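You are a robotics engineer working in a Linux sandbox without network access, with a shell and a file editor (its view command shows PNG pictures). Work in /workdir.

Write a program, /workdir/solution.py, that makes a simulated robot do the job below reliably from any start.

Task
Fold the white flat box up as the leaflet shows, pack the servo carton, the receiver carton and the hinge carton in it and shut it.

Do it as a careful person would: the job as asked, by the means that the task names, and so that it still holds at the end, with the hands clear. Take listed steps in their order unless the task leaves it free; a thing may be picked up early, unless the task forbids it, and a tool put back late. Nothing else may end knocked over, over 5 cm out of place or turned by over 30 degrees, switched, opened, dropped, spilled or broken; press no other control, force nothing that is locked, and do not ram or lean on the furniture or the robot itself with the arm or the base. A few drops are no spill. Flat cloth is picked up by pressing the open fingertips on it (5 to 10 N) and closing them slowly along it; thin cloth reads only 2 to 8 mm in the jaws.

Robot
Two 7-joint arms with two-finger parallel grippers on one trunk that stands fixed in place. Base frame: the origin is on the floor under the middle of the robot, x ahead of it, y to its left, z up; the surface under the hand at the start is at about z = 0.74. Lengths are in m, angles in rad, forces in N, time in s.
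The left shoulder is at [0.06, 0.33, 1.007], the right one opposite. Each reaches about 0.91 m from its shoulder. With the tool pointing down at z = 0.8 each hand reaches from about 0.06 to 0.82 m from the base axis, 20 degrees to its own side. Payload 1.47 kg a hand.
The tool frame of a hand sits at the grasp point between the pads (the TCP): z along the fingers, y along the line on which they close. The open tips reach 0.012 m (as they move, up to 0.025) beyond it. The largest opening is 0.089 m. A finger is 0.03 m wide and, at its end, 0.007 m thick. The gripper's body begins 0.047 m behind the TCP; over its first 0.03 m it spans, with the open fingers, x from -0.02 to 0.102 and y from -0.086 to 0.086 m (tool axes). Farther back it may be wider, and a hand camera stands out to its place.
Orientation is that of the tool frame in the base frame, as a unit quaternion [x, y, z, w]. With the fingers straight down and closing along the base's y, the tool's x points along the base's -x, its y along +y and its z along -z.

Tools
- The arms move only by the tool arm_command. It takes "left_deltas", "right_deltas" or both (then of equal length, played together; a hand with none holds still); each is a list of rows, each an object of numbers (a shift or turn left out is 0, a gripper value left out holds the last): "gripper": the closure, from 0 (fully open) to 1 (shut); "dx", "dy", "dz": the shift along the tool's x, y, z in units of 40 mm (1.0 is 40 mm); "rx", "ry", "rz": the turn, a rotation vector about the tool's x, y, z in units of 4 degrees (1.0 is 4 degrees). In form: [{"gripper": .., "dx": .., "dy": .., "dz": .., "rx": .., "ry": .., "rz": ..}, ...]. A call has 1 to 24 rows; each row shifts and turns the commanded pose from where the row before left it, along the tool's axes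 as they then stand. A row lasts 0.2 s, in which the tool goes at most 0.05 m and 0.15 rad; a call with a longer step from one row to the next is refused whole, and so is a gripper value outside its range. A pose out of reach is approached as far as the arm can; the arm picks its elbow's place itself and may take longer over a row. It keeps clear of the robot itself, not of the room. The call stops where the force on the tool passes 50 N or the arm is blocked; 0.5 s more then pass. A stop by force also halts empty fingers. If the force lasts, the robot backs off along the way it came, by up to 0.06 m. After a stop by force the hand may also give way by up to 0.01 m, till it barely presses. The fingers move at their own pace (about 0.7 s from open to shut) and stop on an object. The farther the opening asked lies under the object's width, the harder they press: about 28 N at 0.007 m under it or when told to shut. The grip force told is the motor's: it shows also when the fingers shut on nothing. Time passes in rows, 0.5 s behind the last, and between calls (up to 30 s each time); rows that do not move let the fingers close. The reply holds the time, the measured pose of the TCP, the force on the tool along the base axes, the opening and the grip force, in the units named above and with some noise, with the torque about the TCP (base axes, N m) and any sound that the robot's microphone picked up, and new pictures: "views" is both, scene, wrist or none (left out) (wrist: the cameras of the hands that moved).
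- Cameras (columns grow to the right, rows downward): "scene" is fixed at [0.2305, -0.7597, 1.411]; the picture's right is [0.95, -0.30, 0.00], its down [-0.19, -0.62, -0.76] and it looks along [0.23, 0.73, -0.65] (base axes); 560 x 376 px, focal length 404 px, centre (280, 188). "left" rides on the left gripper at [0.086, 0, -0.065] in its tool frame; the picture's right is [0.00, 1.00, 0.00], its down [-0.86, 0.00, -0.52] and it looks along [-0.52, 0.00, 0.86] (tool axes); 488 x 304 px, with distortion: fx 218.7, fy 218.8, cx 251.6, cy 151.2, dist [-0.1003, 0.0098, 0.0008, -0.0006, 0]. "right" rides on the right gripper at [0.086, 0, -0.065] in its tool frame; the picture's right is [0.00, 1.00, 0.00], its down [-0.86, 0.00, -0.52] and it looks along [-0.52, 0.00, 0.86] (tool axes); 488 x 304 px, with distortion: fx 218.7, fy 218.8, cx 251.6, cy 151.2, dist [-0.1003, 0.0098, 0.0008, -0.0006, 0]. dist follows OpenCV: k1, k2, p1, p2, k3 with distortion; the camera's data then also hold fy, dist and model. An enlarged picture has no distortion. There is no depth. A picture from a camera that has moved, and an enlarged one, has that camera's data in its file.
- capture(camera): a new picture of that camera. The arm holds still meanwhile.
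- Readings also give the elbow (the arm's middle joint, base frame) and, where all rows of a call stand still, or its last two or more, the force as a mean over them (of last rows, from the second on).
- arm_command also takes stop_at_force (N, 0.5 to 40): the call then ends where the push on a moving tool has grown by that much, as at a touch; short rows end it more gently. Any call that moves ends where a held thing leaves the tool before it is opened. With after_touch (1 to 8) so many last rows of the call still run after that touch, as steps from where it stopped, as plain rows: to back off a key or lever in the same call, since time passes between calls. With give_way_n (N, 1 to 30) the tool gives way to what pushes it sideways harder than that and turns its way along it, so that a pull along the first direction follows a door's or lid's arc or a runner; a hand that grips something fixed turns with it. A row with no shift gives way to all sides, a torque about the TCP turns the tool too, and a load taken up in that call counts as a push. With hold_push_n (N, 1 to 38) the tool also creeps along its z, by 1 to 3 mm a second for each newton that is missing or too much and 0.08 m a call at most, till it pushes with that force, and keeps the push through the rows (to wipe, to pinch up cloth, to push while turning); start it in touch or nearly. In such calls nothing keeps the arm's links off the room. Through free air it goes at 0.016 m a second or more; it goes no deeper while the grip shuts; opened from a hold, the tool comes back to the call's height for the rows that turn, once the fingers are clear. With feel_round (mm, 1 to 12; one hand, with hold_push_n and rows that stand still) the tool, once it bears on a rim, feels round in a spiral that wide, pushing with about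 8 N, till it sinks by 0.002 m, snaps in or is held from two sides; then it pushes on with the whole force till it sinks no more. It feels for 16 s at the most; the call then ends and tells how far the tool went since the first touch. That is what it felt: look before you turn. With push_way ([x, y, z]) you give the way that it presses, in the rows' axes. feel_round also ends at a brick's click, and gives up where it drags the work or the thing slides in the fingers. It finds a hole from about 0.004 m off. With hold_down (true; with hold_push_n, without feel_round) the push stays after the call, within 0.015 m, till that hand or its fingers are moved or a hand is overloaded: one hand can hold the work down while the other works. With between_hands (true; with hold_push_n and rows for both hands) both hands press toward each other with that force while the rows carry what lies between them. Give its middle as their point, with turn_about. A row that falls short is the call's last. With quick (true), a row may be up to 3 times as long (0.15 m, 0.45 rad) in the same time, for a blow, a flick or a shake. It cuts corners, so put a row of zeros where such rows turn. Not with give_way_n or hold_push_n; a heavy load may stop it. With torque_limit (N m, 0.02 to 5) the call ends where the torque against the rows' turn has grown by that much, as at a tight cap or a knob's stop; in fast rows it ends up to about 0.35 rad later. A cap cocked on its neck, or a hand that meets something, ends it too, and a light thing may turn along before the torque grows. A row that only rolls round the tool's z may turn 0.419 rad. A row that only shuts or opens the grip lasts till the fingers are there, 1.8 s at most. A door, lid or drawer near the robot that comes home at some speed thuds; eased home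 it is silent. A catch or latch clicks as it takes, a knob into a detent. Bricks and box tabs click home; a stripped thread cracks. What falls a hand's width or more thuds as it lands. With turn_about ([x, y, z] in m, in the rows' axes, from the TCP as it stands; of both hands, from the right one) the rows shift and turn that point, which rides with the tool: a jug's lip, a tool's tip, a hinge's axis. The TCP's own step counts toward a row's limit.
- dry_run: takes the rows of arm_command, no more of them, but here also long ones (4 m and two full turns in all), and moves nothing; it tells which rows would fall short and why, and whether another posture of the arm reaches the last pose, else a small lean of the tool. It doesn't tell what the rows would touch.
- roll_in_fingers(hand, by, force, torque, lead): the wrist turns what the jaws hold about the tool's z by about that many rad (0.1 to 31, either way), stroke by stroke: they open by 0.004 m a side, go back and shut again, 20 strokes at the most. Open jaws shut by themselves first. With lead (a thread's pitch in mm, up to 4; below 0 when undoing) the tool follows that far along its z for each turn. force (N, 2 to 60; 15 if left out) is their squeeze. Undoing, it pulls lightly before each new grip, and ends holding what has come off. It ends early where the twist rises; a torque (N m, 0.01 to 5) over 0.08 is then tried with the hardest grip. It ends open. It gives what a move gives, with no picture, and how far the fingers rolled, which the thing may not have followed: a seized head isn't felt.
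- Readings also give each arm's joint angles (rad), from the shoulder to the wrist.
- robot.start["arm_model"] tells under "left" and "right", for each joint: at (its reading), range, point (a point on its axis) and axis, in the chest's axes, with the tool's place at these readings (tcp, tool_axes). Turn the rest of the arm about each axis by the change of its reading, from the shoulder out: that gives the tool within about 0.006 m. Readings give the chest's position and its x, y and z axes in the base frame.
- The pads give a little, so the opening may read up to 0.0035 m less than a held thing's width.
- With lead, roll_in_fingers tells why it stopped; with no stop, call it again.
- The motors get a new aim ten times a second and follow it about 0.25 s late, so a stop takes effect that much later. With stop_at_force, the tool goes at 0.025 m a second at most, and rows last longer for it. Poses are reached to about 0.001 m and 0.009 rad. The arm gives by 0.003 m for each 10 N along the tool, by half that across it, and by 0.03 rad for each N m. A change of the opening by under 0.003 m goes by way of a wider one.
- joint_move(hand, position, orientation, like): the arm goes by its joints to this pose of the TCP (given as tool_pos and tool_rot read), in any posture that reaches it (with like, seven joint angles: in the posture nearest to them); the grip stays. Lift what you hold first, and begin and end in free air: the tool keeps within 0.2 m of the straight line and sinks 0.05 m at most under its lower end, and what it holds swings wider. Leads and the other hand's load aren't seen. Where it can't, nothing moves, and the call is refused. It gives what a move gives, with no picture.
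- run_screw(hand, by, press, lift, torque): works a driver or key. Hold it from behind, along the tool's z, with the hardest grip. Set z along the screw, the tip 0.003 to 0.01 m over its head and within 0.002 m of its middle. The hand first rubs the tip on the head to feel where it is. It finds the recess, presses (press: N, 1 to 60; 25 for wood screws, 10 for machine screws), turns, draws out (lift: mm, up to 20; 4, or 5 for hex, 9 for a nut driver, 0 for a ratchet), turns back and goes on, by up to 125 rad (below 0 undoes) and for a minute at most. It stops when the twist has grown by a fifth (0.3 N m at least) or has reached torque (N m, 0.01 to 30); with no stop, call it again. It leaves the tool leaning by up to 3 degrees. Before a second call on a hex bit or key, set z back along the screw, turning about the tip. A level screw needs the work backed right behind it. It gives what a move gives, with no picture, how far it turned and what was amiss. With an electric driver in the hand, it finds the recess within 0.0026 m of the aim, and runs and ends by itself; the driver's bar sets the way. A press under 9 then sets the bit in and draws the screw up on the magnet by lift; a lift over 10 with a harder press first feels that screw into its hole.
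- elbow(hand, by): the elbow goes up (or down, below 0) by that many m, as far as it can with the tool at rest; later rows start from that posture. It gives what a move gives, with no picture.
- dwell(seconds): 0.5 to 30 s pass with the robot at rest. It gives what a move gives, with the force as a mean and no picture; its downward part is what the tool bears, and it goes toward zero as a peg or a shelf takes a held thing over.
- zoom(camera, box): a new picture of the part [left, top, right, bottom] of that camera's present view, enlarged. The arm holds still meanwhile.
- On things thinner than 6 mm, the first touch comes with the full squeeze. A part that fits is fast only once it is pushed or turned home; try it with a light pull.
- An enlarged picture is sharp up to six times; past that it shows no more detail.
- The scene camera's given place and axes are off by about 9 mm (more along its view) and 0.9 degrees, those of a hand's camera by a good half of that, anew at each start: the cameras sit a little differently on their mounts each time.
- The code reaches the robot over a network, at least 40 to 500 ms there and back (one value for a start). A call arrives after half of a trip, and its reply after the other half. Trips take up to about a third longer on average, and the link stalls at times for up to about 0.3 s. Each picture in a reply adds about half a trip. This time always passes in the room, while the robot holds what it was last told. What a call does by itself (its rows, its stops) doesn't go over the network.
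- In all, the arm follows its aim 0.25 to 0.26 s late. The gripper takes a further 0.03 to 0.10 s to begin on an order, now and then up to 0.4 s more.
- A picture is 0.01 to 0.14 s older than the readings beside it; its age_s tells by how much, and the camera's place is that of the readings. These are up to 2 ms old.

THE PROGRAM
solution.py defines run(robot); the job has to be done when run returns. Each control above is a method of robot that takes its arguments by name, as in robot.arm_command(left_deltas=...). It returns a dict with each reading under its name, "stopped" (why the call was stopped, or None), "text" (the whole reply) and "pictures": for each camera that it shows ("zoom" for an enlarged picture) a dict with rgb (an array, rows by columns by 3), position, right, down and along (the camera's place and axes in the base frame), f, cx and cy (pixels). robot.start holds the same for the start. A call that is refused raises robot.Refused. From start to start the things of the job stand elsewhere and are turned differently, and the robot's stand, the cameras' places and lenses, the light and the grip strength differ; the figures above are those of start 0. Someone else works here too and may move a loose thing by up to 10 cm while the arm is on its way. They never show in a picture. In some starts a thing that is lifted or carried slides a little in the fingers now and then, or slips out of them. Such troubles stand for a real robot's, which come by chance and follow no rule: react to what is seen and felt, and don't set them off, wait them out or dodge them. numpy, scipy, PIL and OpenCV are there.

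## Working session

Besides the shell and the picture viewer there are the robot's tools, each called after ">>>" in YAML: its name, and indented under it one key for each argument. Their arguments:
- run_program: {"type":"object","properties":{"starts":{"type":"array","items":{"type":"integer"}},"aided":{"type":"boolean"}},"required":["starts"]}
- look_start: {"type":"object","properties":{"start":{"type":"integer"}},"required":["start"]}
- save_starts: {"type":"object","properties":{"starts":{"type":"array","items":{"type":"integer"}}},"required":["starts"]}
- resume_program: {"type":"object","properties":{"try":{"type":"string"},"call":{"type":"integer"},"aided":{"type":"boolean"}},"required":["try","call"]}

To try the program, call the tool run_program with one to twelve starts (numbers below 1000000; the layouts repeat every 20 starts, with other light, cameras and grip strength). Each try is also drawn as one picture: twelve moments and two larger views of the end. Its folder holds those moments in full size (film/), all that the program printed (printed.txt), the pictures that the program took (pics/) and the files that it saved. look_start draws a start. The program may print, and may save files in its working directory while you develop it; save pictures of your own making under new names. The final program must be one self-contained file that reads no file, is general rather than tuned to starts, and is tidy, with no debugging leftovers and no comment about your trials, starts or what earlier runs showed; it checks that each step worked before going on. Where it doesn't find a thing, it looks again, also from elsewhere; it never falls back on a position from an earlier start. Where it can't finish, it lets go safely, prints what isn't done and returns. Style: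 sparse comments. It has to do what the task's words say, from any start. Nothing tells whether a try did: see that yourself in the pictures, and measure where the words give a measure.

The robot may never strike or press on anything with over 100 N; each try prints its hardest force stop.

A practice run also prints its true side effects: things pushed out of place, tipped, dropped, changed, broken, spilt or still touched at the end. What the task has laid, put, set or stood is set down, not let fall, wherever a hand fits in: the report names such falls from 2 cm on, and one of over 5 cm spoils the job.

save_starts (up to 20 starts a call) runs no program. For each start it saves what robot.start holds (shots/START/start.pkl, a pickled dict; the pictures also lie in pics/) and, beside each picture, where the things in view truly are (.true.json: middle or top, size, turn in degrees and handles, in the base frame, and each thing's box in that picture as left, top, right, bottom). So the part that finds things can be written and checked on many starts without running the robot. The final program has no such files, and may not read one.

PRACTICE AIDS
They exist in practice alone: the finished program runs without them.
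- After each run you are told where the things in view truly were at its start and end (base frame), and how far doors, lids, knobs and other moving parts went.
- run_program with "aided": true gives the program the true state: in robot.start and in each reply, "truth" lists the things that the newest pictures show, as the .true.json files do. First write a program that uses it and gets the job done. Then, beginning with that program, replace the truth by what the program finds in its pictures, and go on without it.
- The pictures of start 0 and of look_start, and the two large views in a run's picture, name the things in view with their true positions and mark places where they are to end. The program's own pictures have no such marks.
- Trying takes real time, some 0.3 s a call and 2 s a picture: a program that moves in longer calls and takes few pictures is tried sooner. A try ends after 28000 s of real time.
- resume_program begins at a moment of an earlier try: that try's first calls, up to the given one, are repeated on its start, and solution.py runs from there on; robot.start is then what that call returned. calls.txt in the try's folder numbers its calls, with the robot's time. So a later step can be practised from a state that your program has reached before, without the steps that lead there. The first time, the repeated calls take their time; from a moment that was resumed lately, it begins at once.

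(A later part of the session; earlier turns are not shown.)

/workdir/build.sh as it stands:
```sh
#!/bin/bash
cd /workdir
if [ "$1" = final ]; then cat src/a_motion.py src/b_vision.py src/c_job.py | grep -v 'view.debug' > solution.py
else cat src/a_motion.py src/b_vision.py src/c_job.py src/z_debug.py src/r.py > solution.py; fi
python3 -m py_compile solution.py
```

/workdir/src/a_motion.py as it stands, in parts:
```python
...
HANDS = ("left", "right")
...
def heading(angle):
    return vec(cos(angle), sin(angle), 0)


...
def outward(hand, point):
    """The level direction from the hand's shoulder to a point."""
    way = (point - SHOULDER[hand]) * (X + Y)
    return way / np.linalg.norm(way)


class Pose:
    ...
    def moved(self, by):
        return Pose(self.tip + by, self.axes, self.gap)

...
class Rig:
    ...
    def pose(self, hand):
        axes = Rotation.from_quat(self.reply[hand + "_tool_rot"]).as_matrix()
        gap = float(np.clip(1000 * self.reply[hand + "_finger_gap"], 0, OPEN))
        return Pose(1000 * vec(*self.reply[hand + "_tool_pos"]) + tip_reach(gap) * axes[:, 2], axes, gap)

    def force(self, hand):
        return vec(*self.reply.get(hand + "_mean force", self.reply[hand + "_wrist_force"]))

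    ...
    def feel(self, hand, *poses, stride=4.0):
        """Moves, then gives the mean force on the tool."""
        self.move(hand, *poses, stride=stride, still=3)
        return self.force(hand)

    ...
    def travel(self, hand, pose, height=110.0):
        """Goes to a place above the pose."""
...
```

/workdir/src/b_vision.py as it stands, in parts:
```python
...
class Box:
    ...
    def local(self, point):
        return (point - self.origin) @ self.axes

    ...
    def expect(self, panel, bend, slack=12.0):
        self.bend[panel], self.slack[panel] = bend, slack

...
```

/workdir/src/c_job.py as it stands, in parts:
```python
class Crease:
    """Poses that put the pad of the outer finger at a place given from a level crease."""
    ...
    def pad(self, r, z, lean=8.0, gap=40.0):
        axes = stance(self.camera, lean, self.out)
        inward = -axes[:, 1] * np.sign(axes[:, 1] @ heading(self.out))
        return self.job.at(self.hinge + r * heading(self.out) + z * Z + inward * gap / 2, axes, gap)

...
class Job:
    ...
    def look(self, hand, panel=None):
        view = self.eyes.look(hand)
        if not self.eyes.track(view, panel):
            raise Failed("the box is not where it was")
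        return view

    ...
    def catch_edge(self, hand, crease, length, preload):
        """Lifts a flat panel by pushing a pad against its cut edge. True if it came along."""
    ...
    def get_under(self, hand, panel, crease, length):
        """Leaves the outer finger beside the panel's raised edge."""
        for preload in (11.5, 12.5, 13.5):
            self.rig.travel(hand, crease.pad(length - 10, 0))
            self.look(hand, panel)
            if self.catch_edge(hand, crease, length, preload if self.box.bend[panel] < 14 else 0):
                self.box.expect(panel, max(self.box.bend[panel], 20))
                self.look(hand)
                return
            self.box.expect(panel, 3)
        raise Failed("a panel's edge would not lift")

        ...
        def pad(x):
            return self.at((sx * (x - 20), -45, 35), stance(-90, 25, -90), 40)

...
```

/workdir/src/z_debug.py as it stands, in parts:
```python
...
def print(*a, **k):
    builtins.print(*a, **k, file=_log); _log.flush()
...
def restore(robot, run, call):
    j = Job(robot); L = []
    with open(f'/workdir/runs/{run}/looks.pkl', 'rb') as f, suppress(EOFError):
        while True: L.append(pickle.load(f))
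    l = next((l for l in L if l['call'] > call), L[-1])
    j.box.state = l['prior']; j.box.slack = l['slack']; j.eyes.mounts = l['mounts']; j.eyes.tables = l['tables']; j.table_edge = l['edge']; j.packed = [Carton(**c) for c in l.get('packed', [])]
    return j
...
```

```bash
cd /workdir && cat my/catch.py; python3 my/catch.py runs/063_* runs/058_* | cut -c1-220 | head -80
```

```text
import re,sys,glob
for d in sys.argv[1:]:
    cur=[]; box=''
    for l in open(d+'/log.txt'):
        m=re.search(r'catch_edge:(\d+)  (.) \(([^)]*)\) g(\d+) F\(([^)]*)\)(.*)',l)
        if m:
            p=list(map(float,m[3].split(','))); F=list(map(float,m[5].split(',')))
            if not cur: ax=0 if abs(p[0])>50 else 1; sg=1 if p[ax]>0 else -1; p0=p; cur=[f"{d[5:]} {'XY'[ax]}{'+' if sg>0 else '-'}{'w' if ax==0 and p[1]<-100 else ' '} @{box} g{m[4]}"]
            cur.append(f"{(p0[ax]-p[ax])*sg:.0f},{p[2]:.1f}:{F[ax]*sg:.0f},{F[2]:.0f}")
        elif cur and 'look' in l: print(' | '.join(cur)); cur=[]
        b=re.search(r'box=(-?\d+,-?\d+)',l)
        if b: box=b[1]
063_start1014 X-  @ g41 | -0,3.4:2,8 | 14,3.7:12,4 | 16,3.8:11,1 | 34,42.9:10,6
063_start1014 X+  @ g40 | 0,3.5:-0,2 | 13,3.2:9,2 | 17,4.2:11,0 | 33,40.6:8,3
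063_start1014 Y+  @ g40 | 0,3.5:-0,4 | 10,4.0:12,0 | 30,43.7:14,11
063_start1014 Y-  @ g40 | -0,3.8:1,2 | 11,4.9:16,0 | 26,36.0:15,11
063_start1014 X-w @ g71 | -0,5.6:1,3 | 11,6.2:11,-0 | 28,38.1:12,7
063_start1014 X+w @ g40 | 0,3.2:0,3 | 14,4.1:11,-0 | 28,34.5:9,4
063_start1115 X-  @ g40 | -0,3.5:0,4 | 15,3.5:10,2 | 16,3.7:11,0 | 34,41.6:10,5
063_start1115 X+  @ g41 | 0,3.8:-0,3 | 13,3.5:10,0 | 15,3.8:10,0 | 31,40.8:9,4
063_start1115 Y+  @ g40 | 0,3.6:1,3 | 10,3.5:13,2 | 30,44.2:14,11
063_start1115 Y-  @ g40 | -0,3.5:-0,2 | 11,5.1:16,0 | 26,35.7:14,10
063_start1115 X-w @ g71 | -0,5.4:1,5 | 13,7.1:11,-0 | 34,38.2:-0,-0
063_start1115 X-w @ g71 | -0,5.5:1,4 | 12,7.5:12,0 | 28,38.5:12,8
063_start1115 X+w @ g40 | 0,3.7:-1,2 | 11,4.7:11,-1 | 26,34.7:10,4
063_start1216 X-  @ g40 | -0,3.8:1,4 | 13,3.4:11,2 | 32,41.7:14,9
063_start1216 X+  @ g40 | 0,3.6:0,2 | 11,4.3:12,-0 | 30,42.6:9,5
063_start1216 Y+  @ g40 | 0,3.4:0,5 | 10,3.4:15,2 | 30,44.0:14,11
063_start1216 Y-  @ g40 | -0,3.7:-0,2 | 12,4.4:14,0 | 26,35.5:14,10
063_start1216 X-w @ g40 | -0,3.5:1,5 | 13,3.5:11,1 | 27,33.6:14,7
063_start1216 X+w @ g40 | 0,3.3:-0,3 | 12,4.4:12,0 | 27,34.9:10,4
063_start1317 X-  @ g41 | -0,3.6:2,6 | 12,3.4:14,7 | 15,4.5:11,0 | 34,43.2:10,6
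063_start1317 X+  @ g40 | 0,3.7:0,2 | 13,3.5:10,0 | 31,42.3:10,5
063_start1317 Y+  @ g40 | 0,3.5:1,2 | 10,3.5:13,1 | 30,43.9:14,11
063_start1317 Y-  @ g40 | -0,3.7:0,3 | 11,4.7:14,-0 | 25,35.1:15,10
063_start1317 X-w @ g40 | -0,3.7:0,2 | 10,3.7:10,0 | 25,34.6:13,7
063_start1317 X+w @ g40 | 0,3.3:-1,3 | 12,4.4:12,-0 | 27,36.1:10,4
063_start1418 X-  @ g41 | -0,3.5:1,6 | 14,3.4:11,0 | 37,42.9:0,0
063_start1418 X-  @ g41 | -0,3.6:2,6 | 12,3.4:14,5 | 14,3.3:15,4 | 33,43.0:13,9
063_start1418 X+  @ g40 | 0,3.7:-1,2 | 13,3.3:9,1 | 16,3.5:11,-0 | 32,40.0:8,3
063_start1418 Y+  @ g40 | 0,3.7:1,4 | 11,3.4:12,2 | 30,43.6:12,8
063_start1418 Y-  @ g40 | -0,3.8:0,2 | 11,4.8:17,0 | 26,36.5:14,9
063_start1418 X-w @ g40 | -0,3.3:3,8 | 12,4.2:11,0 | 33,36.3:0,0
063_start1418 X-w @ g40 | -0,3.6:-1,1 | -1,3.0:0,4 | 9,3.2:11,2 | 11,3.2:12,1 | 27,32.6:8,4
063_start1418 X+w @ g40 | 0,3.5:-0,3 | 13,4.0:10,0 | 27,33.8:10,4
063_start709 X-  @ g41 | -0,3.8:1,6 | 14,3.4:12,3 | 33,42.8:14,9
063_start709 X+  @ g40 | 0,3.6:0,2 | 12,4.1:11,-0 | 30,42.0:10,5
063_start709 Y+  @ g41 | 0,3.6:1,5 | 9,3.4:14,4 | 29,43.3:14,11
063_start709 Y-  @ g40 | -0,3.7:0,2 | 11,4.4:16,0 | 25,35.2:15,10
063_start709 X-w @ g40 | -0,3.4:0,4 | 11,3.2:11,1 | 26,34.6:15,8
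063_start709 X+w @ g40 | 0,3.4:-1,2 | 11,4.1:13,1 | 26,35.6:10,5
063_start811 X-  @ g40 | -0,3.7:1,5 | 13,3.5:12,4 | 32,42.4:12,8
063_start811 X+  @ g40 | 0,3.3:-0,3 | 12,3.7:12,1 | 31,42.5:10,5
063_start811 Y+  @ g40 | 0,3.5:1,3 | 10,3.2:12,0 | 31,44.8:13,10
063_start811 Y-  @ g40 | -0,3.6:-0,3 | 12,5.2:17,0 | 27,36.5:13,9
063_start811 X-w @ g71 | -0,5.5:3,7 | 12,5.6:10,0 | 27,35.9:14,7
063_start811 X+w @ g40 | 0,3.5:-0,2 | 11,4.6:13,0 | 25,35.1:11,6
063_start913 X-  @ g40 | -0,3.9:0,0 | 0,2.8:4,15 | 15,3.4:13,5 | 16,3.9:11,-0 | 34,42.0:11,6
063_start913 X+  @ g40 | 0,3.5:-0,1 | 0,3.5:0,2 | 12,3.3:11,2 | 30,41.4:10,6
063_start913 Y+  @ g40 | 0,3.6:1,4 | 10,3.5:14,1 | 30,44.3:14,11
063_start913 Y-  @ g40 | -0,3.7:-0,0 | -0,3.7:0,2 | 11,3.8:15,1 | 24,34.5:16,10
063_start913 X-w @ g40 | -0,4.1:0,-0 | -0,3.6:-0,2 | 12,3.4:12,6 | 14,3.2:13,4 | 27,33.6:10,3
063_start913 X+w @ g40 | 0,3.5:-0,2 | 11,4.8:12,0 | 25,34.8:11,5
058_start141 X-  @ g40 | -0,3.7:-0,1 | -0,3.2:3,11 | 14,3.4:13,6 | 18,3.8:10,0 | 36,42.1:10,5
058_start141 X+  @ g40 | 0,3.7:0,1 | -0,3.6:0,4 | 12,3.4:9,2 | 15,3.5:10,1 | 18,3.9:12,0 | 38,36.1:-0,0
058_start141 X+  @ g40 | 0,3.4:-1,3 | 12,5.8:12,2 | 12,6.0:13,2 | 35,39.2:5,2
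058_start141 Y+  @ g40 | 0,3.6:1,3 | 10,3.6:13,1 | 31,44.9:13,10
058_start141 Y-  @ g41 | -0,3.5:1,4 | 13,4.8:17,1 | 27,35.3:15,10
058_start141 X-w @ g41 | -0,3.4:1,6 | 13,3.6:11,0 | 28,34.6:13,7
058_start141 X+w @ g40 | 0,3.6:0,2 | 13,4.2:11,0 | 27,34.0:10,4
058_start242 X-  @ g40 | -0,3.7:1,5 | 14,4.0:10,-0 | 17,4.1:10,0 | 35,42.6:9,4
058_start242 X+  @ g40 | 0,3.5:-0,1 | 1,3.6:0,2 | 12,3.2:12,1 | 31,42.5:10,6
058_start242 Y+  @ g40 | 0,3.5:1,4 | 9,3.3:13,1 | 28,43.0:16,12
058_start242 Y-  @ g40 | -0,3.5:-0,4 | 13,4.4:15,0 | 26,34.2:16,10
058_start242 X-w @ g40 | -0,3.6:1,4 | 11,3.1:11,1 | 26,34.5:14,8
058_start242 X+w @ g40 | 0,3.5:-0,3 | 11,5.1:12,0 | 26,35.3:10,5
058_start344 X-  @ g71 | -0,5.6:0,4 | 12,7.1:10,-0 | 32,44.8:13,9
058_start344 X+  @ g40 | 0,3.7:-0,1 | -0,3.5:-0,4 | 11,4.0:12,1 | 29,42.5:10,6
058_start344 Y+  @ g40 | 0,3.8:2,4 | 10,3.3:12,1 | 32,45.4:12,10
058_start344 Y-  @ g40 | -0,3.7:-0,2 | 11,5.0:16,0 | 26,36.0:13,9
058_start344 X-w @ g71 | -0,5.5:1,4 | 12,6.8:9,-0 | 13,6.1:11,-0 | 28,36.4:11,5
058_start344 X+w @ g40 | 0,3.1:-1,3 | 12,4.2:11,-0 | 26,34.8:10,5
058_start445 X-  @ g40 | -0,3.8:0,1 | 0,3.4:3,12 | 13,3.3:13,6 | 16,3.2:12,1 | 34,42.5:12,7
058_start445 X+  @ g40 | 0,3.6:-0,2 | 12,3.5:9,1 | 15,3.6:10,-0 | 17,3.5:11,0 | 33,40.1:8,2
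058_start445 Y+  @ g41 | 0,3.6:1,4 | 10,3.3:13,2 | 30,44.1:13,10
058_start445 Y-  @ g41 | -0,3.6:1,2 | 12,3.8:15,0 | 26,36.0:14,10
058_start445 X-w @ g40 | -0,3.7:1,3 | 12,3.2:10,1 | 13,3.2:12,2 | 27,34.4:12,6
058_start445 X+w @ g41 | 0,3.3:-0,3 | 15,3.4:10,-0 | 29,34.2:9,4
058_start548 X-  @ g40 | -0,3.5:2,5 | 15,3.8:10,0 | 34,42.6:14,9
058_start548 X+  @ g41 | 0,3.7:1,2 | 13,3.5:11,0 | 30,42.2:10,6
058_start548 Y+  @ g40 | 0,3.6:-0,2 | 10,3.3:14,2 | 30,43.6:14,11
058_start548 Y-  @ g40 | -0,3.6:1,2 | 12,4.3:16,0 | 27,36.5:15,12
```

```bash
cd /workdir && cat > src/r.py <<'EOF'
def run(robot):
    j = restore(robot, '065_start2108', 46); rig = j.rig
    j.box.origin[:2] = 400.1, -113.8; j.box.yaw = -0.4
    c = Crease(j, (-96.5, 32), 180, -90)
    rig.aim['right'] = c.pad(53.5 + 6, -0.5)
    out = j.box.axes @ heading(180)
    low2 = -0.5 + 1.3 - 3.2 * out @ outward('right', rig.aim['right'].tip)
    way = [(53.5 + 6, -0.5), (53.5 + 2.5, -0.5), (52.5, -0.5)] + [(52.5 - 12 * k, -0.5 + (low2 + 0.5) * k) for k in (.2, .4, .6, .8, 1)]
    for r, z in way:
        try: rig.feel('right', c.pad(r, z), stride=3)
        except Failed as e: builtins.print(str(e)[:80])
        builtins.print(round(r, 1), round(z, 1), *[(j.box.local(rig.pose(h).tip), rig.force(h)) for h in HANDS], rig.reply['left_moment'])
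        if rig.reply['stopped']: break
    p = robot.capture(camera='scene')['pictures']['scene']
    robot.capture(camera='right'); robot.capture(camera='left')
EOF
./build.sh
```

```text
(no output)
```

>>> resume_program:
  try: "065_start2108"
  call: 48
  aided: true

```text
start 2108: the program ran to its end; ended at 91 s after 11 calls; force stops 0; side effects: parcel is still touched; parcel right side is still touched; picture: runs/066_start2108/film.png
truly, at the start (base frame, m): white flat box middle [0.4, -0.097, 0.741], turned 169.0 degrees; servo carton middle [0.497, 0.142, 0.75], turned 27.0 degrees; white flat box inside top [0.4, -0.099, 0.743], turned 169.0 degrees; receiver carton middle [0.613, 0.105, 0.749], turned 91.0 degrees; hinge carton middle [0.256, 0.183, 0.749], turned -137.0 degrees; white flat box left side middle [0.521, -0.121, 0.741], turned to 0.0 degrees (shut 90.0, open 0.0); white flat box front wall middle [0.421, 0.009, 0.741], turned to -0.0 degrees (shut 90.0, open 0.0); wing rib middle [0.483, 0.232, 0.761], turned -90.0 degrees; aileron servo middle [0.327, 0.255, 0.756], turned -82.0 degrees; wing rib middle [0.491, 0.26, 0.761], turned -90.0 degrees; wing rib middle [0.488, 0.204, 0.761], turned -90.0 degrees; white flat box left front ear middle [0.542, -0.016, 0.741], turned to -0.0 degrees (shut 90.0, open 0.0); wing rib middle [0.485, 0.288, 0.761], turned -90.0 degrees; white flat box back wall middle [0.379, -0.204, 0.741], turned to -0.0 degrees (shut 90.0, open 0.0); white flat box wall top middle [0.427, 0.038, 0.741], turned to -0.0 degrees (shut 90.0, open 0.0); wing rib middle [0.49, 0.316, 0.761], turned -90.0 degrees
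truly, at the end (base frame, m): white flat box middle [0.404, -0.115, 0.741], turned -180.0 degrees; white flat box inside top [0.404, -0.116, 0.743], turned -180.0 degrees; receiver carton middle [0.613, 0.105, 0.749], turned 91.0 degrees; white flat box right side middle [0.281, -0.116, 0.741], turned to 0.0 degrees (shut 90.0, open 0.0); white flat box front wall middle [0.403, -0.006, 0.742], turned to 0.1 degrees (shut 90.0, open 0.0); white flat box right front ear middle [0.28, -0.008, 0.742], turned to 0.1 degrees (shut 90.0, open 0.0); white flat box wall top middle [0.403, 0.023, 0.742], turned to 0.0 degrees (shut 90.0, open 0.0); white flat box inner wall middle [0.403, 0.053, 0.742], turned to 0.0 degrees (shut 90.0, open 0.0); white flat box left side middle [0.527, -0.114, 0.742], turned to 0.0 degrees (shut 90.0, open 0.0); white flat box left front ear middle [0.526, -0.006, 0.742], turned to 0.0 degrees (shut 90.0, open 0.0); white flat box right back ear middle [0.282, -0.223, 0.742], turned to 0.0 degrees (shut 90.0, open 0.0); white flat box back wall middle [0.405, -0.223, 0.741], turned to 0.0 degrees (shut 90.0, open 0.0); white flat box left back ear middle [0.528, -0.221, 0.742], turned to 0.1 degrees (shut 90.0, open 0.0); white flat box right lid wing middle [0.293, -0.33, 0.742], turned to 0.0 degrees (shut 90.0, open 0.0); white flat box lid middle [0.405, -0.326, 0.741], turned to -0.0 degrees (shut 90.0, open 0.0); wing rib middle [0.488, 0.204, 0.761], turned -90.0 degrees
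truly, parts that move: white flat box left side turns from 90 (shut) to 0 (open) degrees: 0 at the start, 0 to 0 on the way, 0 at the end; white flat box front wall turns from 90 (shut) to 0 (open) degrees: -0 at the start, -0 to 0.1 on the way, 0.1 at the end; white flat box left front ear turns from 90 (shut) to 0 (open) degrees: -0 at the start, -0 to -0 on the way, 0 at the end; white flat box back wall turns from 90 (shut) to 0 (open) degrees: -0 at the start, -0 to -0 on the way, 0 at the end; white flat box wall top turns from 90 (shut) to 0 (open) degrees: -0 at the start, -0 to -0 on the way, 0 at the end; white flat box left back ear turns from 90 (shut) to 0 (open) degrees: 0 at the start, 0 to 0.1 on the way, 0.1 at the end; white flat box inner wall turns from 90 (shut) to 0 (open) degrees: -0 at the start, -0 to -0 on the way, 0 at the end; white flat box right front ear turns from 90 (shut) to 0 (open) degrees: -0 at the start, -0 to 0.1 on the way, 0.1 at the end
59.5 -0.5 (array([ 1.6, 43. ,  8. ]), array([-0.7, -0.7, 27.5])) (array([-137.5,   33.8,    3.2]), array([-4.8, -5.6, 14.6])) [0.14, 0.14, 0.09]
56.0 -0.5 (array([ 1.6, 43. ,  8. ]), array([-0.6, -1. , 27.5])) (array([-136. ,   33.8,    3.1]), array([-8.5, -3.5, 15.6])) [0.13, 0.15, 0.1]
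52.5 -0.5 (array([ 1.6, 43. ,  8. ]), array([-0.8, -0.9, 27.3])) (array([-131.2,   34.5,    3.3]), array([-6. , -0.3, 10.6])) [0.12, 0.16, 0.06]
50.1 0.2 (array([ 1.6, 43. ,  8. ]), array([-0.7, -0.8, 27.6])) (array([-128.5,   34.6,    3.3]), array([-5.6, -0.5,  9.6])) [0.14, 0.14, 0.09]
47.7 0.8 (array([ 1.6, 43. ,  8. ]), array([-0.5, -1. , 27.6])) (array([-127.6,   34.2,    3.4]), array([-7. ,  2.7,  4.2])) [0.13, 0.15, 0.08]
45.3 1.5 (array([ 1.9, 42.9,  8. ]), array([-0.3, -1.1, 27.5])) (array([-127. ,   34.1,    3.4]), array([-9.5,  3.5,  2.8])) [0.12, 0.13, 0.13]
42.9 2.1 (array([ 2.6, 43. ,  8. ]), array([ 0.5, -1.4, 26.6])) (array([-125.6,   33.3,    3.3]), array([-10.8,   2.5,   2. ])) [0.12, 0.05, 0.2]
40.5 2.8 (array([ 3.1, 42.8,  7.9]), array([ 1.3, -1.9, 26.1])) (array([-124.6,   33.1,    3.3]), array([-12.6,   2. ,   3.6])) [0.09, 0.01, 0.2]
```

```bash
cd /workdir && cat > src/r.py <<'EOF'
def run(robot):
    r = robot.start
    builtins.print(r['stopped'], *[(k, r[k]) for k in r if 'force' in k or 'tool_pos' in k or 'moment' in k])
EOF
./build.sh
```

```text
(no output)
```

>>> resume_program:
  try: "064_start1603"
  call: 50

```text
start 1603: the program ran to its end; ended at 103 s after 0 calls; force stops 0; side effects: parcel is still touched; parcel right side is still touched; picture: runs/067_start1603/film.png
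truly, at the start (base frame, m): white flat box middle [0.496, -0.049, 0.741], turned 178.0 degrees; servo carton middle [0.454, 0.197, 0.75], turned -156.0 degrees; white flat box inside top [0.496, -0.051, 0.743], turned 178.0 degrees; receiver carton middle [0.362, 0.263, 0.749], turned -24.0 degrees; hinge carton middle [0.672, 0.241, 0.749], turned -6.0 degrees; white flat box right side middle [0.373, -0.045, 0.741], turned to 0.0 degrees (shut 90.0, open 0.0); white flat box back wall middle [0.493, -0.158, 0.741], turned to -0.0 degrees (shut 90.0, open 0.0); white flat box right back ear middle [0.37, -0.153, 0.741], turned to 0.0 degrees (shut 90.0, open 0.0); white flat box front wall middle [0.5, 0.059, 0.741], turned to -0.0 degrees (shut 90.0, open 0.0); aileron servo middle [0.427, 0.355, 0.756], turned -82.0 degrees; white flat box right front ear middle [0.377, 0.062, 0.741], turned to -0.0 degrees (shut 90.0, open 0.0); white flat box left side middle [0.619, -0.054, 0.741], turned to 0.0 degrees (shut 90.0, open 0.0); white flat box wall top middle [0.501, 0.089, 0.741], turned to -0.0 degrees (shut 90.0, open 0.0); white flat box left back ear middle [0.616, -0.161, 0.741], turned to 0.0 degrees (shut 90.0, open 0.0); white flat box inner wall middle [0.502, 0.118, 0.741], turned to -0.0 degrees (shut 90.0, open 0.0); white flat box lid middle [0.489, -0.261, 0.741], turned to 0.0 degrees (shut 90.0, open 0.0)
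truly, at the end (base frame, m): white flat box middle [0.491, -0.059, 0.741], turned -180.0 degrees; servo carton middle [0.454, 0.197, 0.75], turned -156.0 degrees; white flat box inside top [0.491, -0.061, 0.743], turned -180.0 degrees; receiver carton middle [0.362, 0.263, 0.749], turned -24.0 degrees; hinge carton middle [0.672, 0.241, 0.749], turned -6.0 degrees; white flat box right side middle [0.367, -0.06, 0.741], turned to 0.0 degrees (shut 90.0, open 0.0); white flat box front wall middle [0.49, 0.049, 0.742], turned to 0.1 degrees (shut 90.0, open 0.0); white flat box right front ear middle [0.367, 0.047, 0.742], turned to 0.1 degrees (shut 90.0, open 0.0); white flat box wall top middle [0.489, 0.079, 0.742], turned to -0.0 degrees (shut 90.0, open 0.0); white flat box inner wall middle [0.489, 0.108, 0.742], turned to 0.0 degrees (shut 90.0, open 0.0); white flat box left side middle [0.614, -0.058, 0.742], turned to 0.1 degrees (shut 90.0, open 0.0); white flat box left front ear middle [0.613, 0.049, 0.742], turned to 0.0 degrees (shut 90.0, open 0.0); white flat box right back ear middle [0.368, -0.168, 0.742], turned to 0.0 degrees (shut 90.0, open 0.0); white flat box back wall middle [0.492, -0.168, 0.741], turned to 0.0 degrees (shut 90.0, open 0.0); white flat box left back ear middle [0.615, -0.166, 0.742], turned to 0.3 degrees (shut 90.0, open 0.0); white flat box right lid wing middle [0.38, -0.275, 0.742], turned to 0.0 degrees (shut 90.0, open 0.0)
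truly, parts that move: white flat box right side turns from 90 (shut) to 0 (open) degrees: 0 at the start, 0 to 0 on the way, 0 at the end; white flat box back wall turns from 90 (shut) to 0 (open) degrees: -0 at the start, -0 to -0 on the way, 0 at the end; white flat box right back ear turns from 90 (shut) to 0 (open) degrees: 0 at the start, 0 to 0 on the way, 0 at the end; white flat box front wall turns from 90 (shut) to 0 (open) degrees: -0 at the start, -0 to 0.1 on the way, 0.1 at the end; white flat box right front ear turns from 90 (shut) to 0 (open) degrees: -0 at the start, -0 to 0.1 on the way, 0.1 at the end; white flat box left side turns from 90 (shut) to 0 (open) degrees: 0 at the start, 0 to 0.1 on the way, 0.1 at the end; white flat box wall top turns from 90 (shut) to 0 (open) degrees: -0 at the start, -0 to -0 on the way, -0 at the end; white flat box left back ear turns from 90 (shut) to 0 (open) degrees: 0 at the start, 0 to 0.4 on the way, 0.3 at the end
None ('left_tool_pos', [0.4892, -0.0071, 0.7683]) ('left_wrist_force', [1.5, -2.1, 25.0]) ('left_mean force', [1.59, -1.01, 24.05]) ('left_moment', [0.12, 0.07, 0.18]) ('left_gripper_force', 8.7) ('right_tool_pos', [0.3601, -0.0291, 0.7668]) ('right_wrist_force', [-13.4, -0.1, 3.4]) ('right_mean force', [-13.44, 0.4, 3.58]) ('right_moment', [0.06, 0.38, 0.04]) ('right_gripper_force', 6.7)
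```

>>> resume_program:
  try: "064_start1603"
  call: 51

```text
start 1603: the program ran to its end; ended at 104 s after 0 calls; force stops 1, the hardest at 50 N; side effects: parcel is still touched; picture: runs/068_start1603/film.png
truly, at the start (base frame, m): white flat box middle [0.496, -0.049, 0.741], turned 178.0 degrees; servo carton middle [0.454, 0.197, 0.75], turned -156.0 degrees; white flat box inside top [0.496, -0.051, 0.743], turned 178.0 degrees; receiver carton middle [0.362, 0.263, 0.749], turned -24.0 degrees; hinge carton middle [0.672, 0.241, 0.749], turned -6.0 degrees; white flat box right side middle [0.373, -0.045, 0.741], turned to 0.0 degrees (shut 90.0, open 0.0); white flat box back wall middle [0.493, -0.158, 0.741], turned to -0.0 degrees (shut 90.0, open 0.0); white flat box right back ear middle [0.37, -0.153, 0.741], turned to 0.0 degrees (shut 90.0, open 0.0); white flat box front wall middle [0.5, 0.059, 0.741], turned to -0.0 degrees (shut 90.0, open 0.0); aileron servo middle [0.427, 0.355, 0.756], turned -82.0 degrees; white flat box right front ear middle [0.377, 0.062, 0.741], turned to -0.0 degrees (shut 90.0, open 0.0); white flat box left side middle [0.619, -0.054, 0.741], turned to 0.0 degrees (shut 90.0, open 0.0); white flat box wall top middle [0.501, 0.089, 0.741], turned to -0.0 degrees (shut 90.0, open 0.0); white flat box left back ear middle [0.616, -0.161, 0.741], turned to 0.0 degrees (shut 90.0, open 0.0); white flat box inner wall middle [0.502, 0.118, 0.741], turned to -0.0 degrees (shut 90.0, open 0.0); white flat box lid middle [0.489, -0.261, 0.741], turned to 0.0 degrees (shut 90.0, open 0.0)
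truly, at the end (base frame, m): white flat box middle [0.496, -0.061, 0.741], turned -179.0 degrees; servo carton middle [0.454, 0.197, 0.75], turned -156.0 degrees; white flat box inside top [0.496, -0.062, 0.743], turned -179.0 degrees; receiver carton middle [0.362, 0.263, 0.749], turned -24.0 degrees; hinge carton middle [0.672, 0.241, 0.749], turned -6.0 degrees; white flat box right side middle [0.372, -0.062, 0.742], turned to 0.2 degrees (shut 90.0, open 0.0); white flat box front wall middle [0.495, 0.048, 0.742], turned to 0.2 degrees (shut 90.0, open 0.0); white flat box right front ear middle [0.372, 0.046, 0.742], turned to 0.1 degrees (shut 90.0, open 0.0); white flat box wall top middle [0.494, 0.078, 0.742], turned to -0.0 degrees (shut 90.0, open 0.0); white flat box inner wall middle [0.494, 0.107, 0.742], turned to 0.0 degrees (shut 90.0, open 0.0); white flat box left side middle [0.619, -0.059, 0.742], turned to 0.2 degrees (shut 90.0, open 0.0); white flat box left front ear middle [0.618, 0.048, 0.742], turned to 0.1 degrees (shut 90.0, open 0.0); white flat box right back ear middle [0.374, -0.169, 0.742], turned to 0.0 degrees (shut 90.0, open 0.0); white flat box back wall middle [0.497, -0.169, 0.741], turned to -0.0 degrees (shut 90.0, open 0.0); white flat box left back ear middle [0.62, -0.167, 0.742], turned to 0.3 degrees (shut 90.0, open 0.0); white flat box right lid wing middle [0.385, -0.276, 0.742], turned to 0.0 degrees (shut 90.0, open 0.0)
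truly, parts that move: white flat box right side turns from 90 (shut) to 0 (open) degrees: 0 at the start, 0 to 0.2 on the way, 0.2 at the end; white flat box back wall turns from 90 (shut) to 0 (open) degrees: -0 at the start, -0 to -0 on the way, -0 at the end; white flat box right back ear turns from 90 (shut) to 0 (open) degrees: 0 at the start, 0 to 0 on the way, 0 at the end; white flat box front wall turns from 90 (shut) to 0 (open) degrees: -0 at the start, -0 to 0.2 on the way, 0.2 at the end; white flat box right front ear turns from 90 (shut) to 0 (open) degrees: -0 at the start, -0 to 0.1 on the way, 0.1 at the end; white flat box left side turns from 90 (shut) to 0 (open) degrees: 0 at the start, 0 to 0.2 on the way, 0.2 at the end; white flat box wall top turns from 90 (shut) to 0 (open) degrees: -0 at the start, -0 to -0 on the way, -0 at the end; white flat box left back ear turns from 90 (shut) to 0 (open) degrees: 0 at the start, 0 to 0.3 on the way, 0.3 at the end
stopped in row 2 (left hand): the force on the tool passed its limit at 50 N (the readings are from after the stop); the commanded pose is now the measured one ('left_tool_pos', [0.4907, -0.0068, 0.7701]) ('left_wrist_force', [-3.7, 2.1, 10.8]) ('left_moment', [0.03, 0.4, -0.07]) ('left_gripper_force', 4.5) ('right_tool_pos', [0.3609, -0.03, 0.767]) ('right_wrist_force', [0.2, -2.0, 1.3]) ('right_moment', [0.0, 0.03, 0.01]) ('right_gripper_force', 0.0)
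```

```bash
cd /workdir && cp -r src my/src_064 && python3 - <<'EOF'
p='src/c_job.py'; s=open(p).read()
old='''        for preload in (11.5, 12.5, 13.5):
            self.rig.travel(hand, crease.pad(length - 10, 0))
            self.look(hand, panel)
            if self.catch_edge(hand, crease, length, preload if self.box.bend[panel] < 14 else 0):
                self.box.expect(panel, max(self.box.bend[panel], 20))
                self.look(hand)
                return
            self.box.expect(panel, 3)
'''
new='''        rig, box, holder = self.rig, self.box, "right" if hand == "left" else "left"
        # The holding hand braces against the push, so that the box does not slide.
        brace = 5 * box.axes @ heading(crease.out)
        rig.feel(holder, rig.aim[holder].moved(brace))
        for preload in (11.5, 12.5, 13.5):
            rig.travel(hand, crease.pad(length - 10, 0))
            self.look(hand, panel)
            if self.catch_edge(hand, crease, length, preload if box.bend[panel] < 14 else 0):
                box.expect(panel, max(box.bend[panel], 20))
                rig.feel(holder, rig.aim[holder].moved(-brace))
                self.look(hand)
                return
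            box.expect(panel, 3)
'''
assert old in s
open(p,'w').write(s.replace(old,new))
EOF
cat > src/r.py <<'EOF'
_st = Job.stages
Job.stages = lambda self: _st(self)[:6]
EOF
./build.sh
```

```text
(no output)
```

>>> run_program:
  starts: [1603,2108,1418,1115]
  aided: true

```text
start 1603: the program ran to its end; ended at 632 s after 285 calls; force stops 0; side effects: parcel lid is still touched; picture: runs/069_start1603/film.png
truly, at the start (base frame, m): white flat box middle [0.496, -0.049, 0.741], turned 178.0 degrees; servo carton middle [0.454, 0.197, 0.75], turned -156.0 degrees; white flat box inside top [0.496, -0.051, 0.743], turned 178.0 degrees; receiver carton middle [0.362, 0.263, 0.749], turned -24.0 degrees; hinge carton middle [0.672, 0.241, 0.749], turned -6.0 degrees; white flat box right side middle [0.373, -0.045, 0.741], turned to 0.0 degrees (shut 90.0, open 0.0); white flat box back wall middle [0.493, -0.158, 0.741], turned to -0.0 degrees (shut 90.0, open 0.0); white flat box right back ear middle [0.37, -0.153, 0.741], turned to 0.0 degrees (shut 90.0, open 0.0); white flat box front wall middle [0.5, 0.059, 0.741], turned to -0.0 degrees (shut 90.0, open 0.0); aileron servo middle [0.427, 0.355, 0.756], turned -82.0 degrees; white flat box right front ear middle [0.377, 0.062, 0.741], turned to -0.0 degrees (shut 90.0, open 0.0); white flat box left side middle [0.619, -0.054, 0.741], turned to 0.0 degrees (shut 90.0, open 0.0); white flat box wall top middle [0.501, 0.089, 0.741], turned to -0.0 degrees (shut 90.0, open 0.0); white flat box left back ear middle [0.616, -0.161, 0.741], turned to 0.0 degrees (shut 90.0, open 0.0); white flat box inner wall middle [0.502, 0.118, 0.741], turned to -0.0 degrees (shut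 90.0, open 0.0); white flat box lid middle [0.489, -0.261, 0.741], turned to 0.0 degrees (shut 90.0, open 0.0)
truly, at the end (base frame, m): white flat box middle [0.484, 0.023, 0.742], turned -179.0 degrees; servo carton middle [0.454, 0.197, 0.75], turned -156.0 degrees; white flat box inside top [0.485, 0.022, 0.743], turned -179.0 degrees; receiver carton middle [0.362, 0.263, 0.749], turned -24.0 degrees; hinge carton middle [0.672, 0.241, 0.749], turned -6.0 degrees; white flat box lid middle [0.488, -0.188, 0.741], turned to 0.1 degrees (shut 90.0, open 0.0); white flat box back wall middle [0.486, -0.085, 0.741], turned to -0.1 degrees (shut 90.0, open 0.0); white flat box right lid wing middle [0.399, -0.193, 0.762], turned to 96.2 degrees (shut 90.0, open 0.0); white flat box left lid wing middle [0.578, -0.19, 0.762], turned to 98.0 degrees (shut 90.0, open 0.0); white flat box right back ear middle [0.418, -0.057, 0.768], turned to 88.1 degrees (shut 90.0, open 0.0); white flat box left back ear middle [0.554, -0.055, 0.768], turned to 86.7 degrees (shut 90.0, open 0.0); white flat box lid flap middle [0.49, -0.277, 0.76], turned to 54.7 degrees (shut 90.0, open 0.0); white flat box right side middle [0.388, 0.022, 0.768], turned to 89.1 degrees (shut 90.0, open 0.0); white flat box left side middle [0.581, 0.025, 0.768], turned to 89.2 degrees (shut 90.0, open 0.0); white flat box inner wall middle [0.483, 0.098, 0.769], turned to 92.2 degrees (shut 90.0, open 0.0); white flat box wall top middle [0.483, 0.102, 0.795], turned to 87.0 degrees (shut 90.0, open 0.0)
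truly, parts that move: white flat box right side turns from 90 (shut) to 0 (open) degrees: 0 at the start, 0 to 156.1 on the way, 89.1 at the end; white flat box back wall turns from 90 (shut) to 0 (open) degrees: -0 at the start, -0.9 to 0.2 on the way, -0.1 at the end; white flat box right back ear turns from 90 (shut) to 0 (open) degrees: 0 at the start, -62.5 to 152.6 on the way, 88.1 at the end; white flat box front wall turns from 90 (shut) to 0 (open) degrees: -0 at the start, -0.2 to 90.5 on the way, 89.5 at the end; white flat box right front ear turns from 90 (shut) to 0 (open) degrees: -0 at the start, -62.5 to 152.3 on the way, 89.6 at the end; white flat box left side turns from 90 (shut) to 0 (open) degrees: 0 at the start, 0 to 158.5 on the way, 89.2 at the end; white flat box wall top turns from 90 (shut) to 0 (open) degrees: -0 at the start, -0.3 to 90.5 on the way, 87 at the end; white flat box left back ear turns from 90 (shut) to 0 (open) degrees: 0 at the start, -70.3 to 150.4 on the way, 86.7 at the end
{'bw': '0', 'fw': '90', 'iw': '92', 'lbe': '87', 'lfe': '90', 'ls': '89', 'l': '0', 'rbe': '88', 'rfe': '90', 'rs': '89', 'wt': '87', 'box': '484,23,1', 'tilt': '0', 'lf': '55', 'rlw': '96', 'llw': '98'} calls 285 The box is folded, packed and shut.

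start 2108: the program ran to its end; ended at 535 s after 283 calls; force stops 0; side effects: parcel lid is still touched; picture: runs/069_start2108/film.png
truly, at the start (base frame, m): white flat box middle [0.4, -0.097, 0.741], turned 169.0 degrees; servo carton middle [0.497, 0.142, 0.75], turned 27.0 degrees; white flat box inside top [0.4, -0.099, 0.743], turned 169.0 degrees; receiver carton middle [0.613, 0.105, 0.749], turned 91.0 degrees; hinge carton middle [0.256, 0.183, 0.749], turned -137.0 degrees; white flat box left side middle [0.521, -0.121, 0.741], turned to 0.0 degrees (shut 90.0, open 0.0); white flat box front wall middle [0.421, 0.009, 0.741], turned to -0.0 degrees (shut 90.0, open 0.0); wing rib middle [0.483, 0.232, 0.761], turned -90.0 degrees; aileron servo middle [0.327, 0.255, 0.756], turned -82.0 degrees; wing rib middle [0.491, 0.26, 0.761], turned -90.0 degrees; wing rib middle [0.488, 0.204, 0.761], turned -90.0 degrees; white flat box left front ear middle [0.542, -0.016, 0.741], turned to -0.0 degrees (shut 90.0, open 0.0); wing rib middle [0.485, 0.288, 0.761], turned -90.0 degrees; white flat box back wall middle [0.379, -0.204, 0.741], turned to -0.0 degrees (shut 90.0, open 0.0); white flat box wall top middle [0.427, 0.038, 0.741], turned to -0.0 degrees (shut 90.0, open 0.0); wing rib middle [0.49, 0.316, 0.761], turned -90.0 degrees
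truly, at the end (base frame, m): white flat box middle [0.401, -0.032, 0.742], turned -179.0 degrees; servo carton middle [0.497, 0.142, 0.75], turned 27.0 degrees; receiver carton middle [0.613, 0.105, 0.749], turned 91.0 degrees; hinge carton middle [0.256, 0.183, 0.749], turned -137.0 degrees; white flat box lid middle [0.403, -0.243, 0.741], turned to 0.1 degrees (shut 90.0, open 0.0); white flat box back wall middle [0.402, -0.14, 0.741], turned to -0.1 degrees (shut 90.0, open 0.0); white flat box right lid wing middle [0.314, -0.248, 0.762], turned to 96.7 degrees (shut 90.0, open 0.0); white flat box left lid wing middle [0.493, -0.246, 0.762], turned to 97.8 degrees (shut 90.0, open 0.0); white flat box left back ear middle [0.469, -0.111, 0.768], turned to 87.0 degrees (shut 90.0, open 0.0); white flat box lid flap middle [0.405, -0.332, 0.76], turned to 55.0 degrees (shut 90.0, open 0.0); white flat box left side middle [0.498, -0.031, 0.768], turned to 89.3 degrees (shut 90.0, open 0.0); white flat box inner wall middle [0.4, 0.043, 0.769], turned to 90.7 degrees (shut 90.0, open 0.0); white flat box wall top middle [0.4, 0.046, 0.795], turned to 88.5 degrees (shut 90.0, open 0.0); white flat box left front ear middle [0.467, 0.047, 0.768], turned to 89.6 degrees (shut 90.0, open 0.0); leaflet middle [0.74, -0.157, 0.873], turned -88.0 degrees; wing rib middle [0.488, 0.204, 0.761], turned -90.0 degrees
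truly, parts that move: white flat box left side turns from 90 (shut) to 0 (open) degrees: 0 at the start, 0 to 159.4 on the way, 89.3 at the end; white flat box front wall turns from 90 (shut) to 0 (open) degrees: -0 at the start, -0.2 to 90.6 on the way, 89.5 at the end; white flat box left front ear turns from 90 (shut) to 0 (open) degrees: -0 at the start, -73.2 to 151.1 on the way, 89.6 at the end; white flat box back wall turns from 90 (shut) to 0 (open) degrees: -0 at the start, -1.1 to 0.2 on the way, -0.1 at the end; white flat box wall top turns from 90 (shut) to 0 (open) degrees: -0 at the start, -0.2 to 91.8 on the way, 88.5 at the end; white flat box left back ear turns from 90 (shut) to 0 (open) degrees: 0 at the start, -73.2 to 151.7 on the way, 87 at the end; white flat box inner wall turns from 90 (shut) to 0 (open) degrees: -0 at the start, -0 to 127.4 on the way, 90.7 at the end; white flat box right front ear turns from 90 (shut) to 0 (open) degrees: -0 at the start, -61.3 to 151.8 on the way, 89.6 at the end
{'bw': '0', 'fw': '90', 'iw': '91', 'lbe': '87', 'lfe': '90', 'ls': '89', 'rfe': '90', 'wt': '88', 'box': '401,-32,1', 'tilt': '0', 'l': '0', 'rbe': '89', 'rlw': '97', 'rs': '89', 'llw': '98', 'lf': '55'} calls 283 The box is folded, packed and shut.

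start 1418: the program ran to its end; ended at 596 s after 315 calls; force stops 1, the hardest at 50 N; side effects: parcel lid is still touched; picture: runs/069_start1418/film.png
truly, at the start (base frame, m): white flat box middle [0.412, -0.152, 0.741], turned 159.0 degrees; servo carton middle [0.433, 0.131, 0.75], turned -162.0 degrees; white flat box inside top [0.411, -0.154, 0.743], turned 159.0 degrees; receiver carton middle [0.523, 0.142, 0.749], turned 95.0 degrees; hinge carton middle [0.608, 0.035, 0.749], turned -119.0 degrees; aileron servo middle [0.377, 0.255, 0.756], turned -82.0 degrees; wing rib middle [0.538, 0.204, 0.761], turned -90.0 degrees; wing rib middle [0.533, 0.232, 0.761], turned -90.0 degrees; wing rib middle [0.541, 0.26, 0.761], turned -90.0 degrees; wing rib middle [0.535, 0.288, 0.761], turned -90.0 degrees; white flat box back wall middle [0.373, -0.253, 0.741], turned to -0.0 degrees (shut 90.0, open 0.0); white flat box left side middle [0.527, -0.197, 0.741], turned to 0.0 degrees (shut 90.0, open 0.0); wing rib middle [0.54, 0.316, 0.761], turned -90.0 degrees; white flat box front wall middle [0.451, -0.051, 0.741], turned to -0.0 degrees (shut 90.0, open 0.0); white flat box left back ear middle [0.488, -0.297, 0.741], turned to 0.0 degrees (shut 90.0, open 0.0); root brace middle [0.397, 0.365, 0.752], turned -90.0 degrees
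truly, at the end (base frame, m): white flat box middle [0.436, -0.094, 0.742], turned -180.0 degrees; hinge carton middle [0.608, 0.035, 0.749], turned -119.0 degrees; white flat box lid middle [0.437, -0.305, 0.741], turned to 0.1 degrees (shut 90.0, open 0.0); white flat box back wall middle [0.436, -0.202, 0.741], turned to -0.1 degrees (shut 90.0, open 0.0); white flat box right lid wing middle [0.347, -0.309, 0.762], turned to 96.2 degrees (shut 90.0, open 0.0); white flat box left lid wing middle [0.527, -0.308, 0.762], turned to 97.0 degrees (shut 90.0, open 0.0); white flat box right back ear middle [0.369, -0.174, 0.768], turned to 87.9 degrees (shut 90.0, open 0.0); white flat box lid flap middle [0.438, -0.394, 0.76], turned to 55.1 degrees (shut 90.0, open 0.0); white flat box left back ear middle [0.504, -0.173, 0.768], turned to 87.4 degrees (shut 90.0, open 0.0); white flat box right side middle [0.339, -0.095, 0.768], turned to 89.1 degrees (shut 90.0, open 0.0); white flat box left side middle [0.533, -0.094, 0.768], turned to 89.2 degrees (shut 90.0, open 0.0); white flat box inner wall middle [0.435, -0.019, 0.769], turned to 92.4 degrees (shut 90.0, open 0.0); white flat box wall top middle [0.435, -0.016, 0.795], turned to 86.8 degrees (shut 90.0, open 0.0); white flat box left front ear middle [0.503, -0.015, 0.768], turned to 89.6 degrees (shut 90.0, open 0.0); leaflet middle [0.794, -0.137, 0.873], turned -93.0 degrees
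truly, parts that move: white flat box back wall turns from 90 (shut) to 0 (open) degrees: -0 at the start, -1 to 0.2 on the way, -0.1 at the end; white flat box left side turns from 90 (shut) to 0 (open) degrees: 0 at the start, 0 to 158.8 on the way, 89.2 at the end; white flat box front wall turns from 90 (shut) to 0 (open) degrees: -0 at the start, -0.2 to 90.6 on the way, 89.5 at the end; white flat box left back ear turns from 90 (shut) to 0 (open) degrees: 0 at the start, -71.2 to 152.8 on the way, 87.4 at the end; white flat box right side turns from 90 (shut) to 0 (open) degrees: 0 at the start, 0 to 155.2 on the way, 89.1 at the end; white flat box wall top turns from 90 (shut) to 0 (open) degrees: -0 at the start, -0.4 to 90.2 on the way, 86.8 at the end; white flat box left front ear turns from 90 (shut) to 0 (open) degrees: -0 at the start, -71.3 to 150.8 on the way, 89.6 at the end; white flat box right back ear turns from 90 (shut) to 0 (open) degrees: 0 at the start, -59.6 to 153.4 on the way, 87.9 at the end
TROUBLE 51 an arm was stopped: stopped in row 6 (left hand): the force on the tool passed its limit at 50 N (the readings are from after the stop); the commanded
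{'bw': '0', 'fw': '90', 'iw': '92', 'lbe': '87', 'lfe': '90', 'ls': '89', 'rbe': '88', 'rfe': '90', 'rs': '89', 'wt': '87', 'box': '436,-94,0', 'tilt': '0', 'l': '0', 'rlw': '96', 'llw': '97', 'lf': '55'} calls 315 The box is folded, packed and shut.

start 1115: the program ran to its end; ended at 554 s after 282 calls; force stops 0; side effects: parcel lid is still touched; picture: runs/069_start1115/film.png
truly, at the start (base frame, m): white flat box middle [0.386, -0.151, 0.741], turned 170.0 degrees; servo carton middle [0.265, 0.177, 0.75], turned 37.0 degrees; white flat box inside top [0.386, -0.152, 0.743], turned 170.0 degrees; receiver carton middle [0.438, 0.109, 0.749], turned 123.0 degrees; hinge carton middle [0.567, 0.026, 0.749], turned 57.0 degrees; wing rib middle [0.488, 0.204, 0.761], turned -90.0 degrees; wing rib middle [0.483, 0.232, 0.761], turned -90.0 degrees; wing rib middle [0.491, 0.26, 0.761], turned -90.0 degrees; wing rib middle [0.485, 0.288, 0.761], turned -90.0 degrees; aileron servo middle [0.327, 0.255, 0.756], turned -82.0 degrees; wing rib middle [0.49, 0.316, 0.761], turned -90.0 degrees; wing rib middle [0.482, 0.344, 0.761], turned -90.0 degrees; rib holder middle [0.482, 0.33, 0.747], turned -90.0 degrees; white flat box inner wall middle [0.415, 0.014, 0.741], turned to -0.0 degrees (shut 90.0, open 0.0); white flat box back wall middle [0.367, -0.257, 0.741], turned to -0.0 degrees (shut 90.0, open 0.0); wing rib middle [0.486, 0.372, 0.761], turned -90.0 degrees
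truly, at the end (base frame, m): white flat box middle [0.399, -0.111, 0.742], turned -180.0 degrees; servo carton middle [0.265, 0.177, 0.75], turned 37.0 degrees; receiver carton middle [0.438, 0.109, 0.749], turned 123.0 degrees; hinge carton middle [0.567, 0.026, 0.749], turned 57.0 degrees; white flat box lid middle [0.401, -0.323, 0.741], turned to 0.1 degrees (shut 90.0, open 0.0); white flat box back wall middle [0.4, -0.22, 0.741], turned to -0.1 degrees (shut 90.0, open 0.0); white flat box right lid wing middle [0.311, -0.326, 0.762], turned to 95.8 degrees (shut 90.0, open 0.0); white flat box left lid wing middle [0.49, -0.325, 0.762], turned to 96.4 degrees (shut 90.0, open 0.0); white flat box right back ear middle [0.332, -0.191, 0.768], turned to 88.4 degrees (shut 90.0, open 0.0); white flat box left back ear middle [0.467, -0.191, 0.768], turned to 86.9 degrees (shut 90.0, open 0.0); white flat box lid flap middle [0.401, -0.411, 0.76], turned to 55.6 degrees (shut 90.0, open 0.0); white flat box right side middle [0.303, -0.112, 0.768], turned to 89.1 degrees (shut 90.0, open 0.0); white flat box left side middle [0.496, -0.111, 0.768], turned to 89.2 degrees (shut 90.0, open 0.0); white flat box inner wall middle [0.399, -0.037, 0.769], turned to 92.1 degrees (shut 90.0, open 0.0); white flat box wall top middle [0.399, -0.033, 0.795], turned to 87.1 degrees (shut 90.0, open 0.0); white flat box left front ear middle [0.467, -0.033, 0.768], turned to 89.6 degrees (shut 90.0, open 0.0)
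truly, parts that move: white flat box inner wall turns from 90 (shut) to 0 (open) degrees: -0 at the start, -0 to 127.4 on the way, 92.1 at the end; white flat box back wall turns from 90 (shut) to 0 (open) degrees: -0 at the start, -1.2 to 0.2 on the way, -0.1 at the end; white flat box left back ear turns from 90 (shut) to 0 (open) degrees: 0 at the start, -71.7 to 151.9 on the way, 86.9 at the end; white flat box lid turns from 90 (shut) to 0 (open) degrees: 0 at the start, -0.2 to 0.1 on the way, 0.1 at the end; white flat box right back ear turns from 90 (shut) to 0 (open) degrees: 0 at the start, -56.6 to 153.9 on the way, 88.4 at the end; white flat box right side turns from 90 (shut) to 0 (open) degrees: 0 at the start, 0 to 154.3 on the way, 89.1 at the end; white flat box right lid wing turns from 90 (shut) to 0 (open) degrees: 0 at the start, 0 to 163.8 on the way, 95.8 at the end; white flat box wall top turns from 90 (shut) to 0 (open) degrees: -0 at the start, -0.2 to 90.4 on the way, 87.1 at the end
{'bw': '0', 'iw': '92', 'lbe': '87', 'l': '0', 'box': '399,-111,0', 'tilt': '0', 'rbe': '88', 'rlw': '96', 'rs': '89', 'fw': '90', 'lfe': '90', 'rfe': '90', 'wt': '87', 'ls': '89', 'llw': '96', 'lf': '56'} calls 282 The box is folded, packed and shut.
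```

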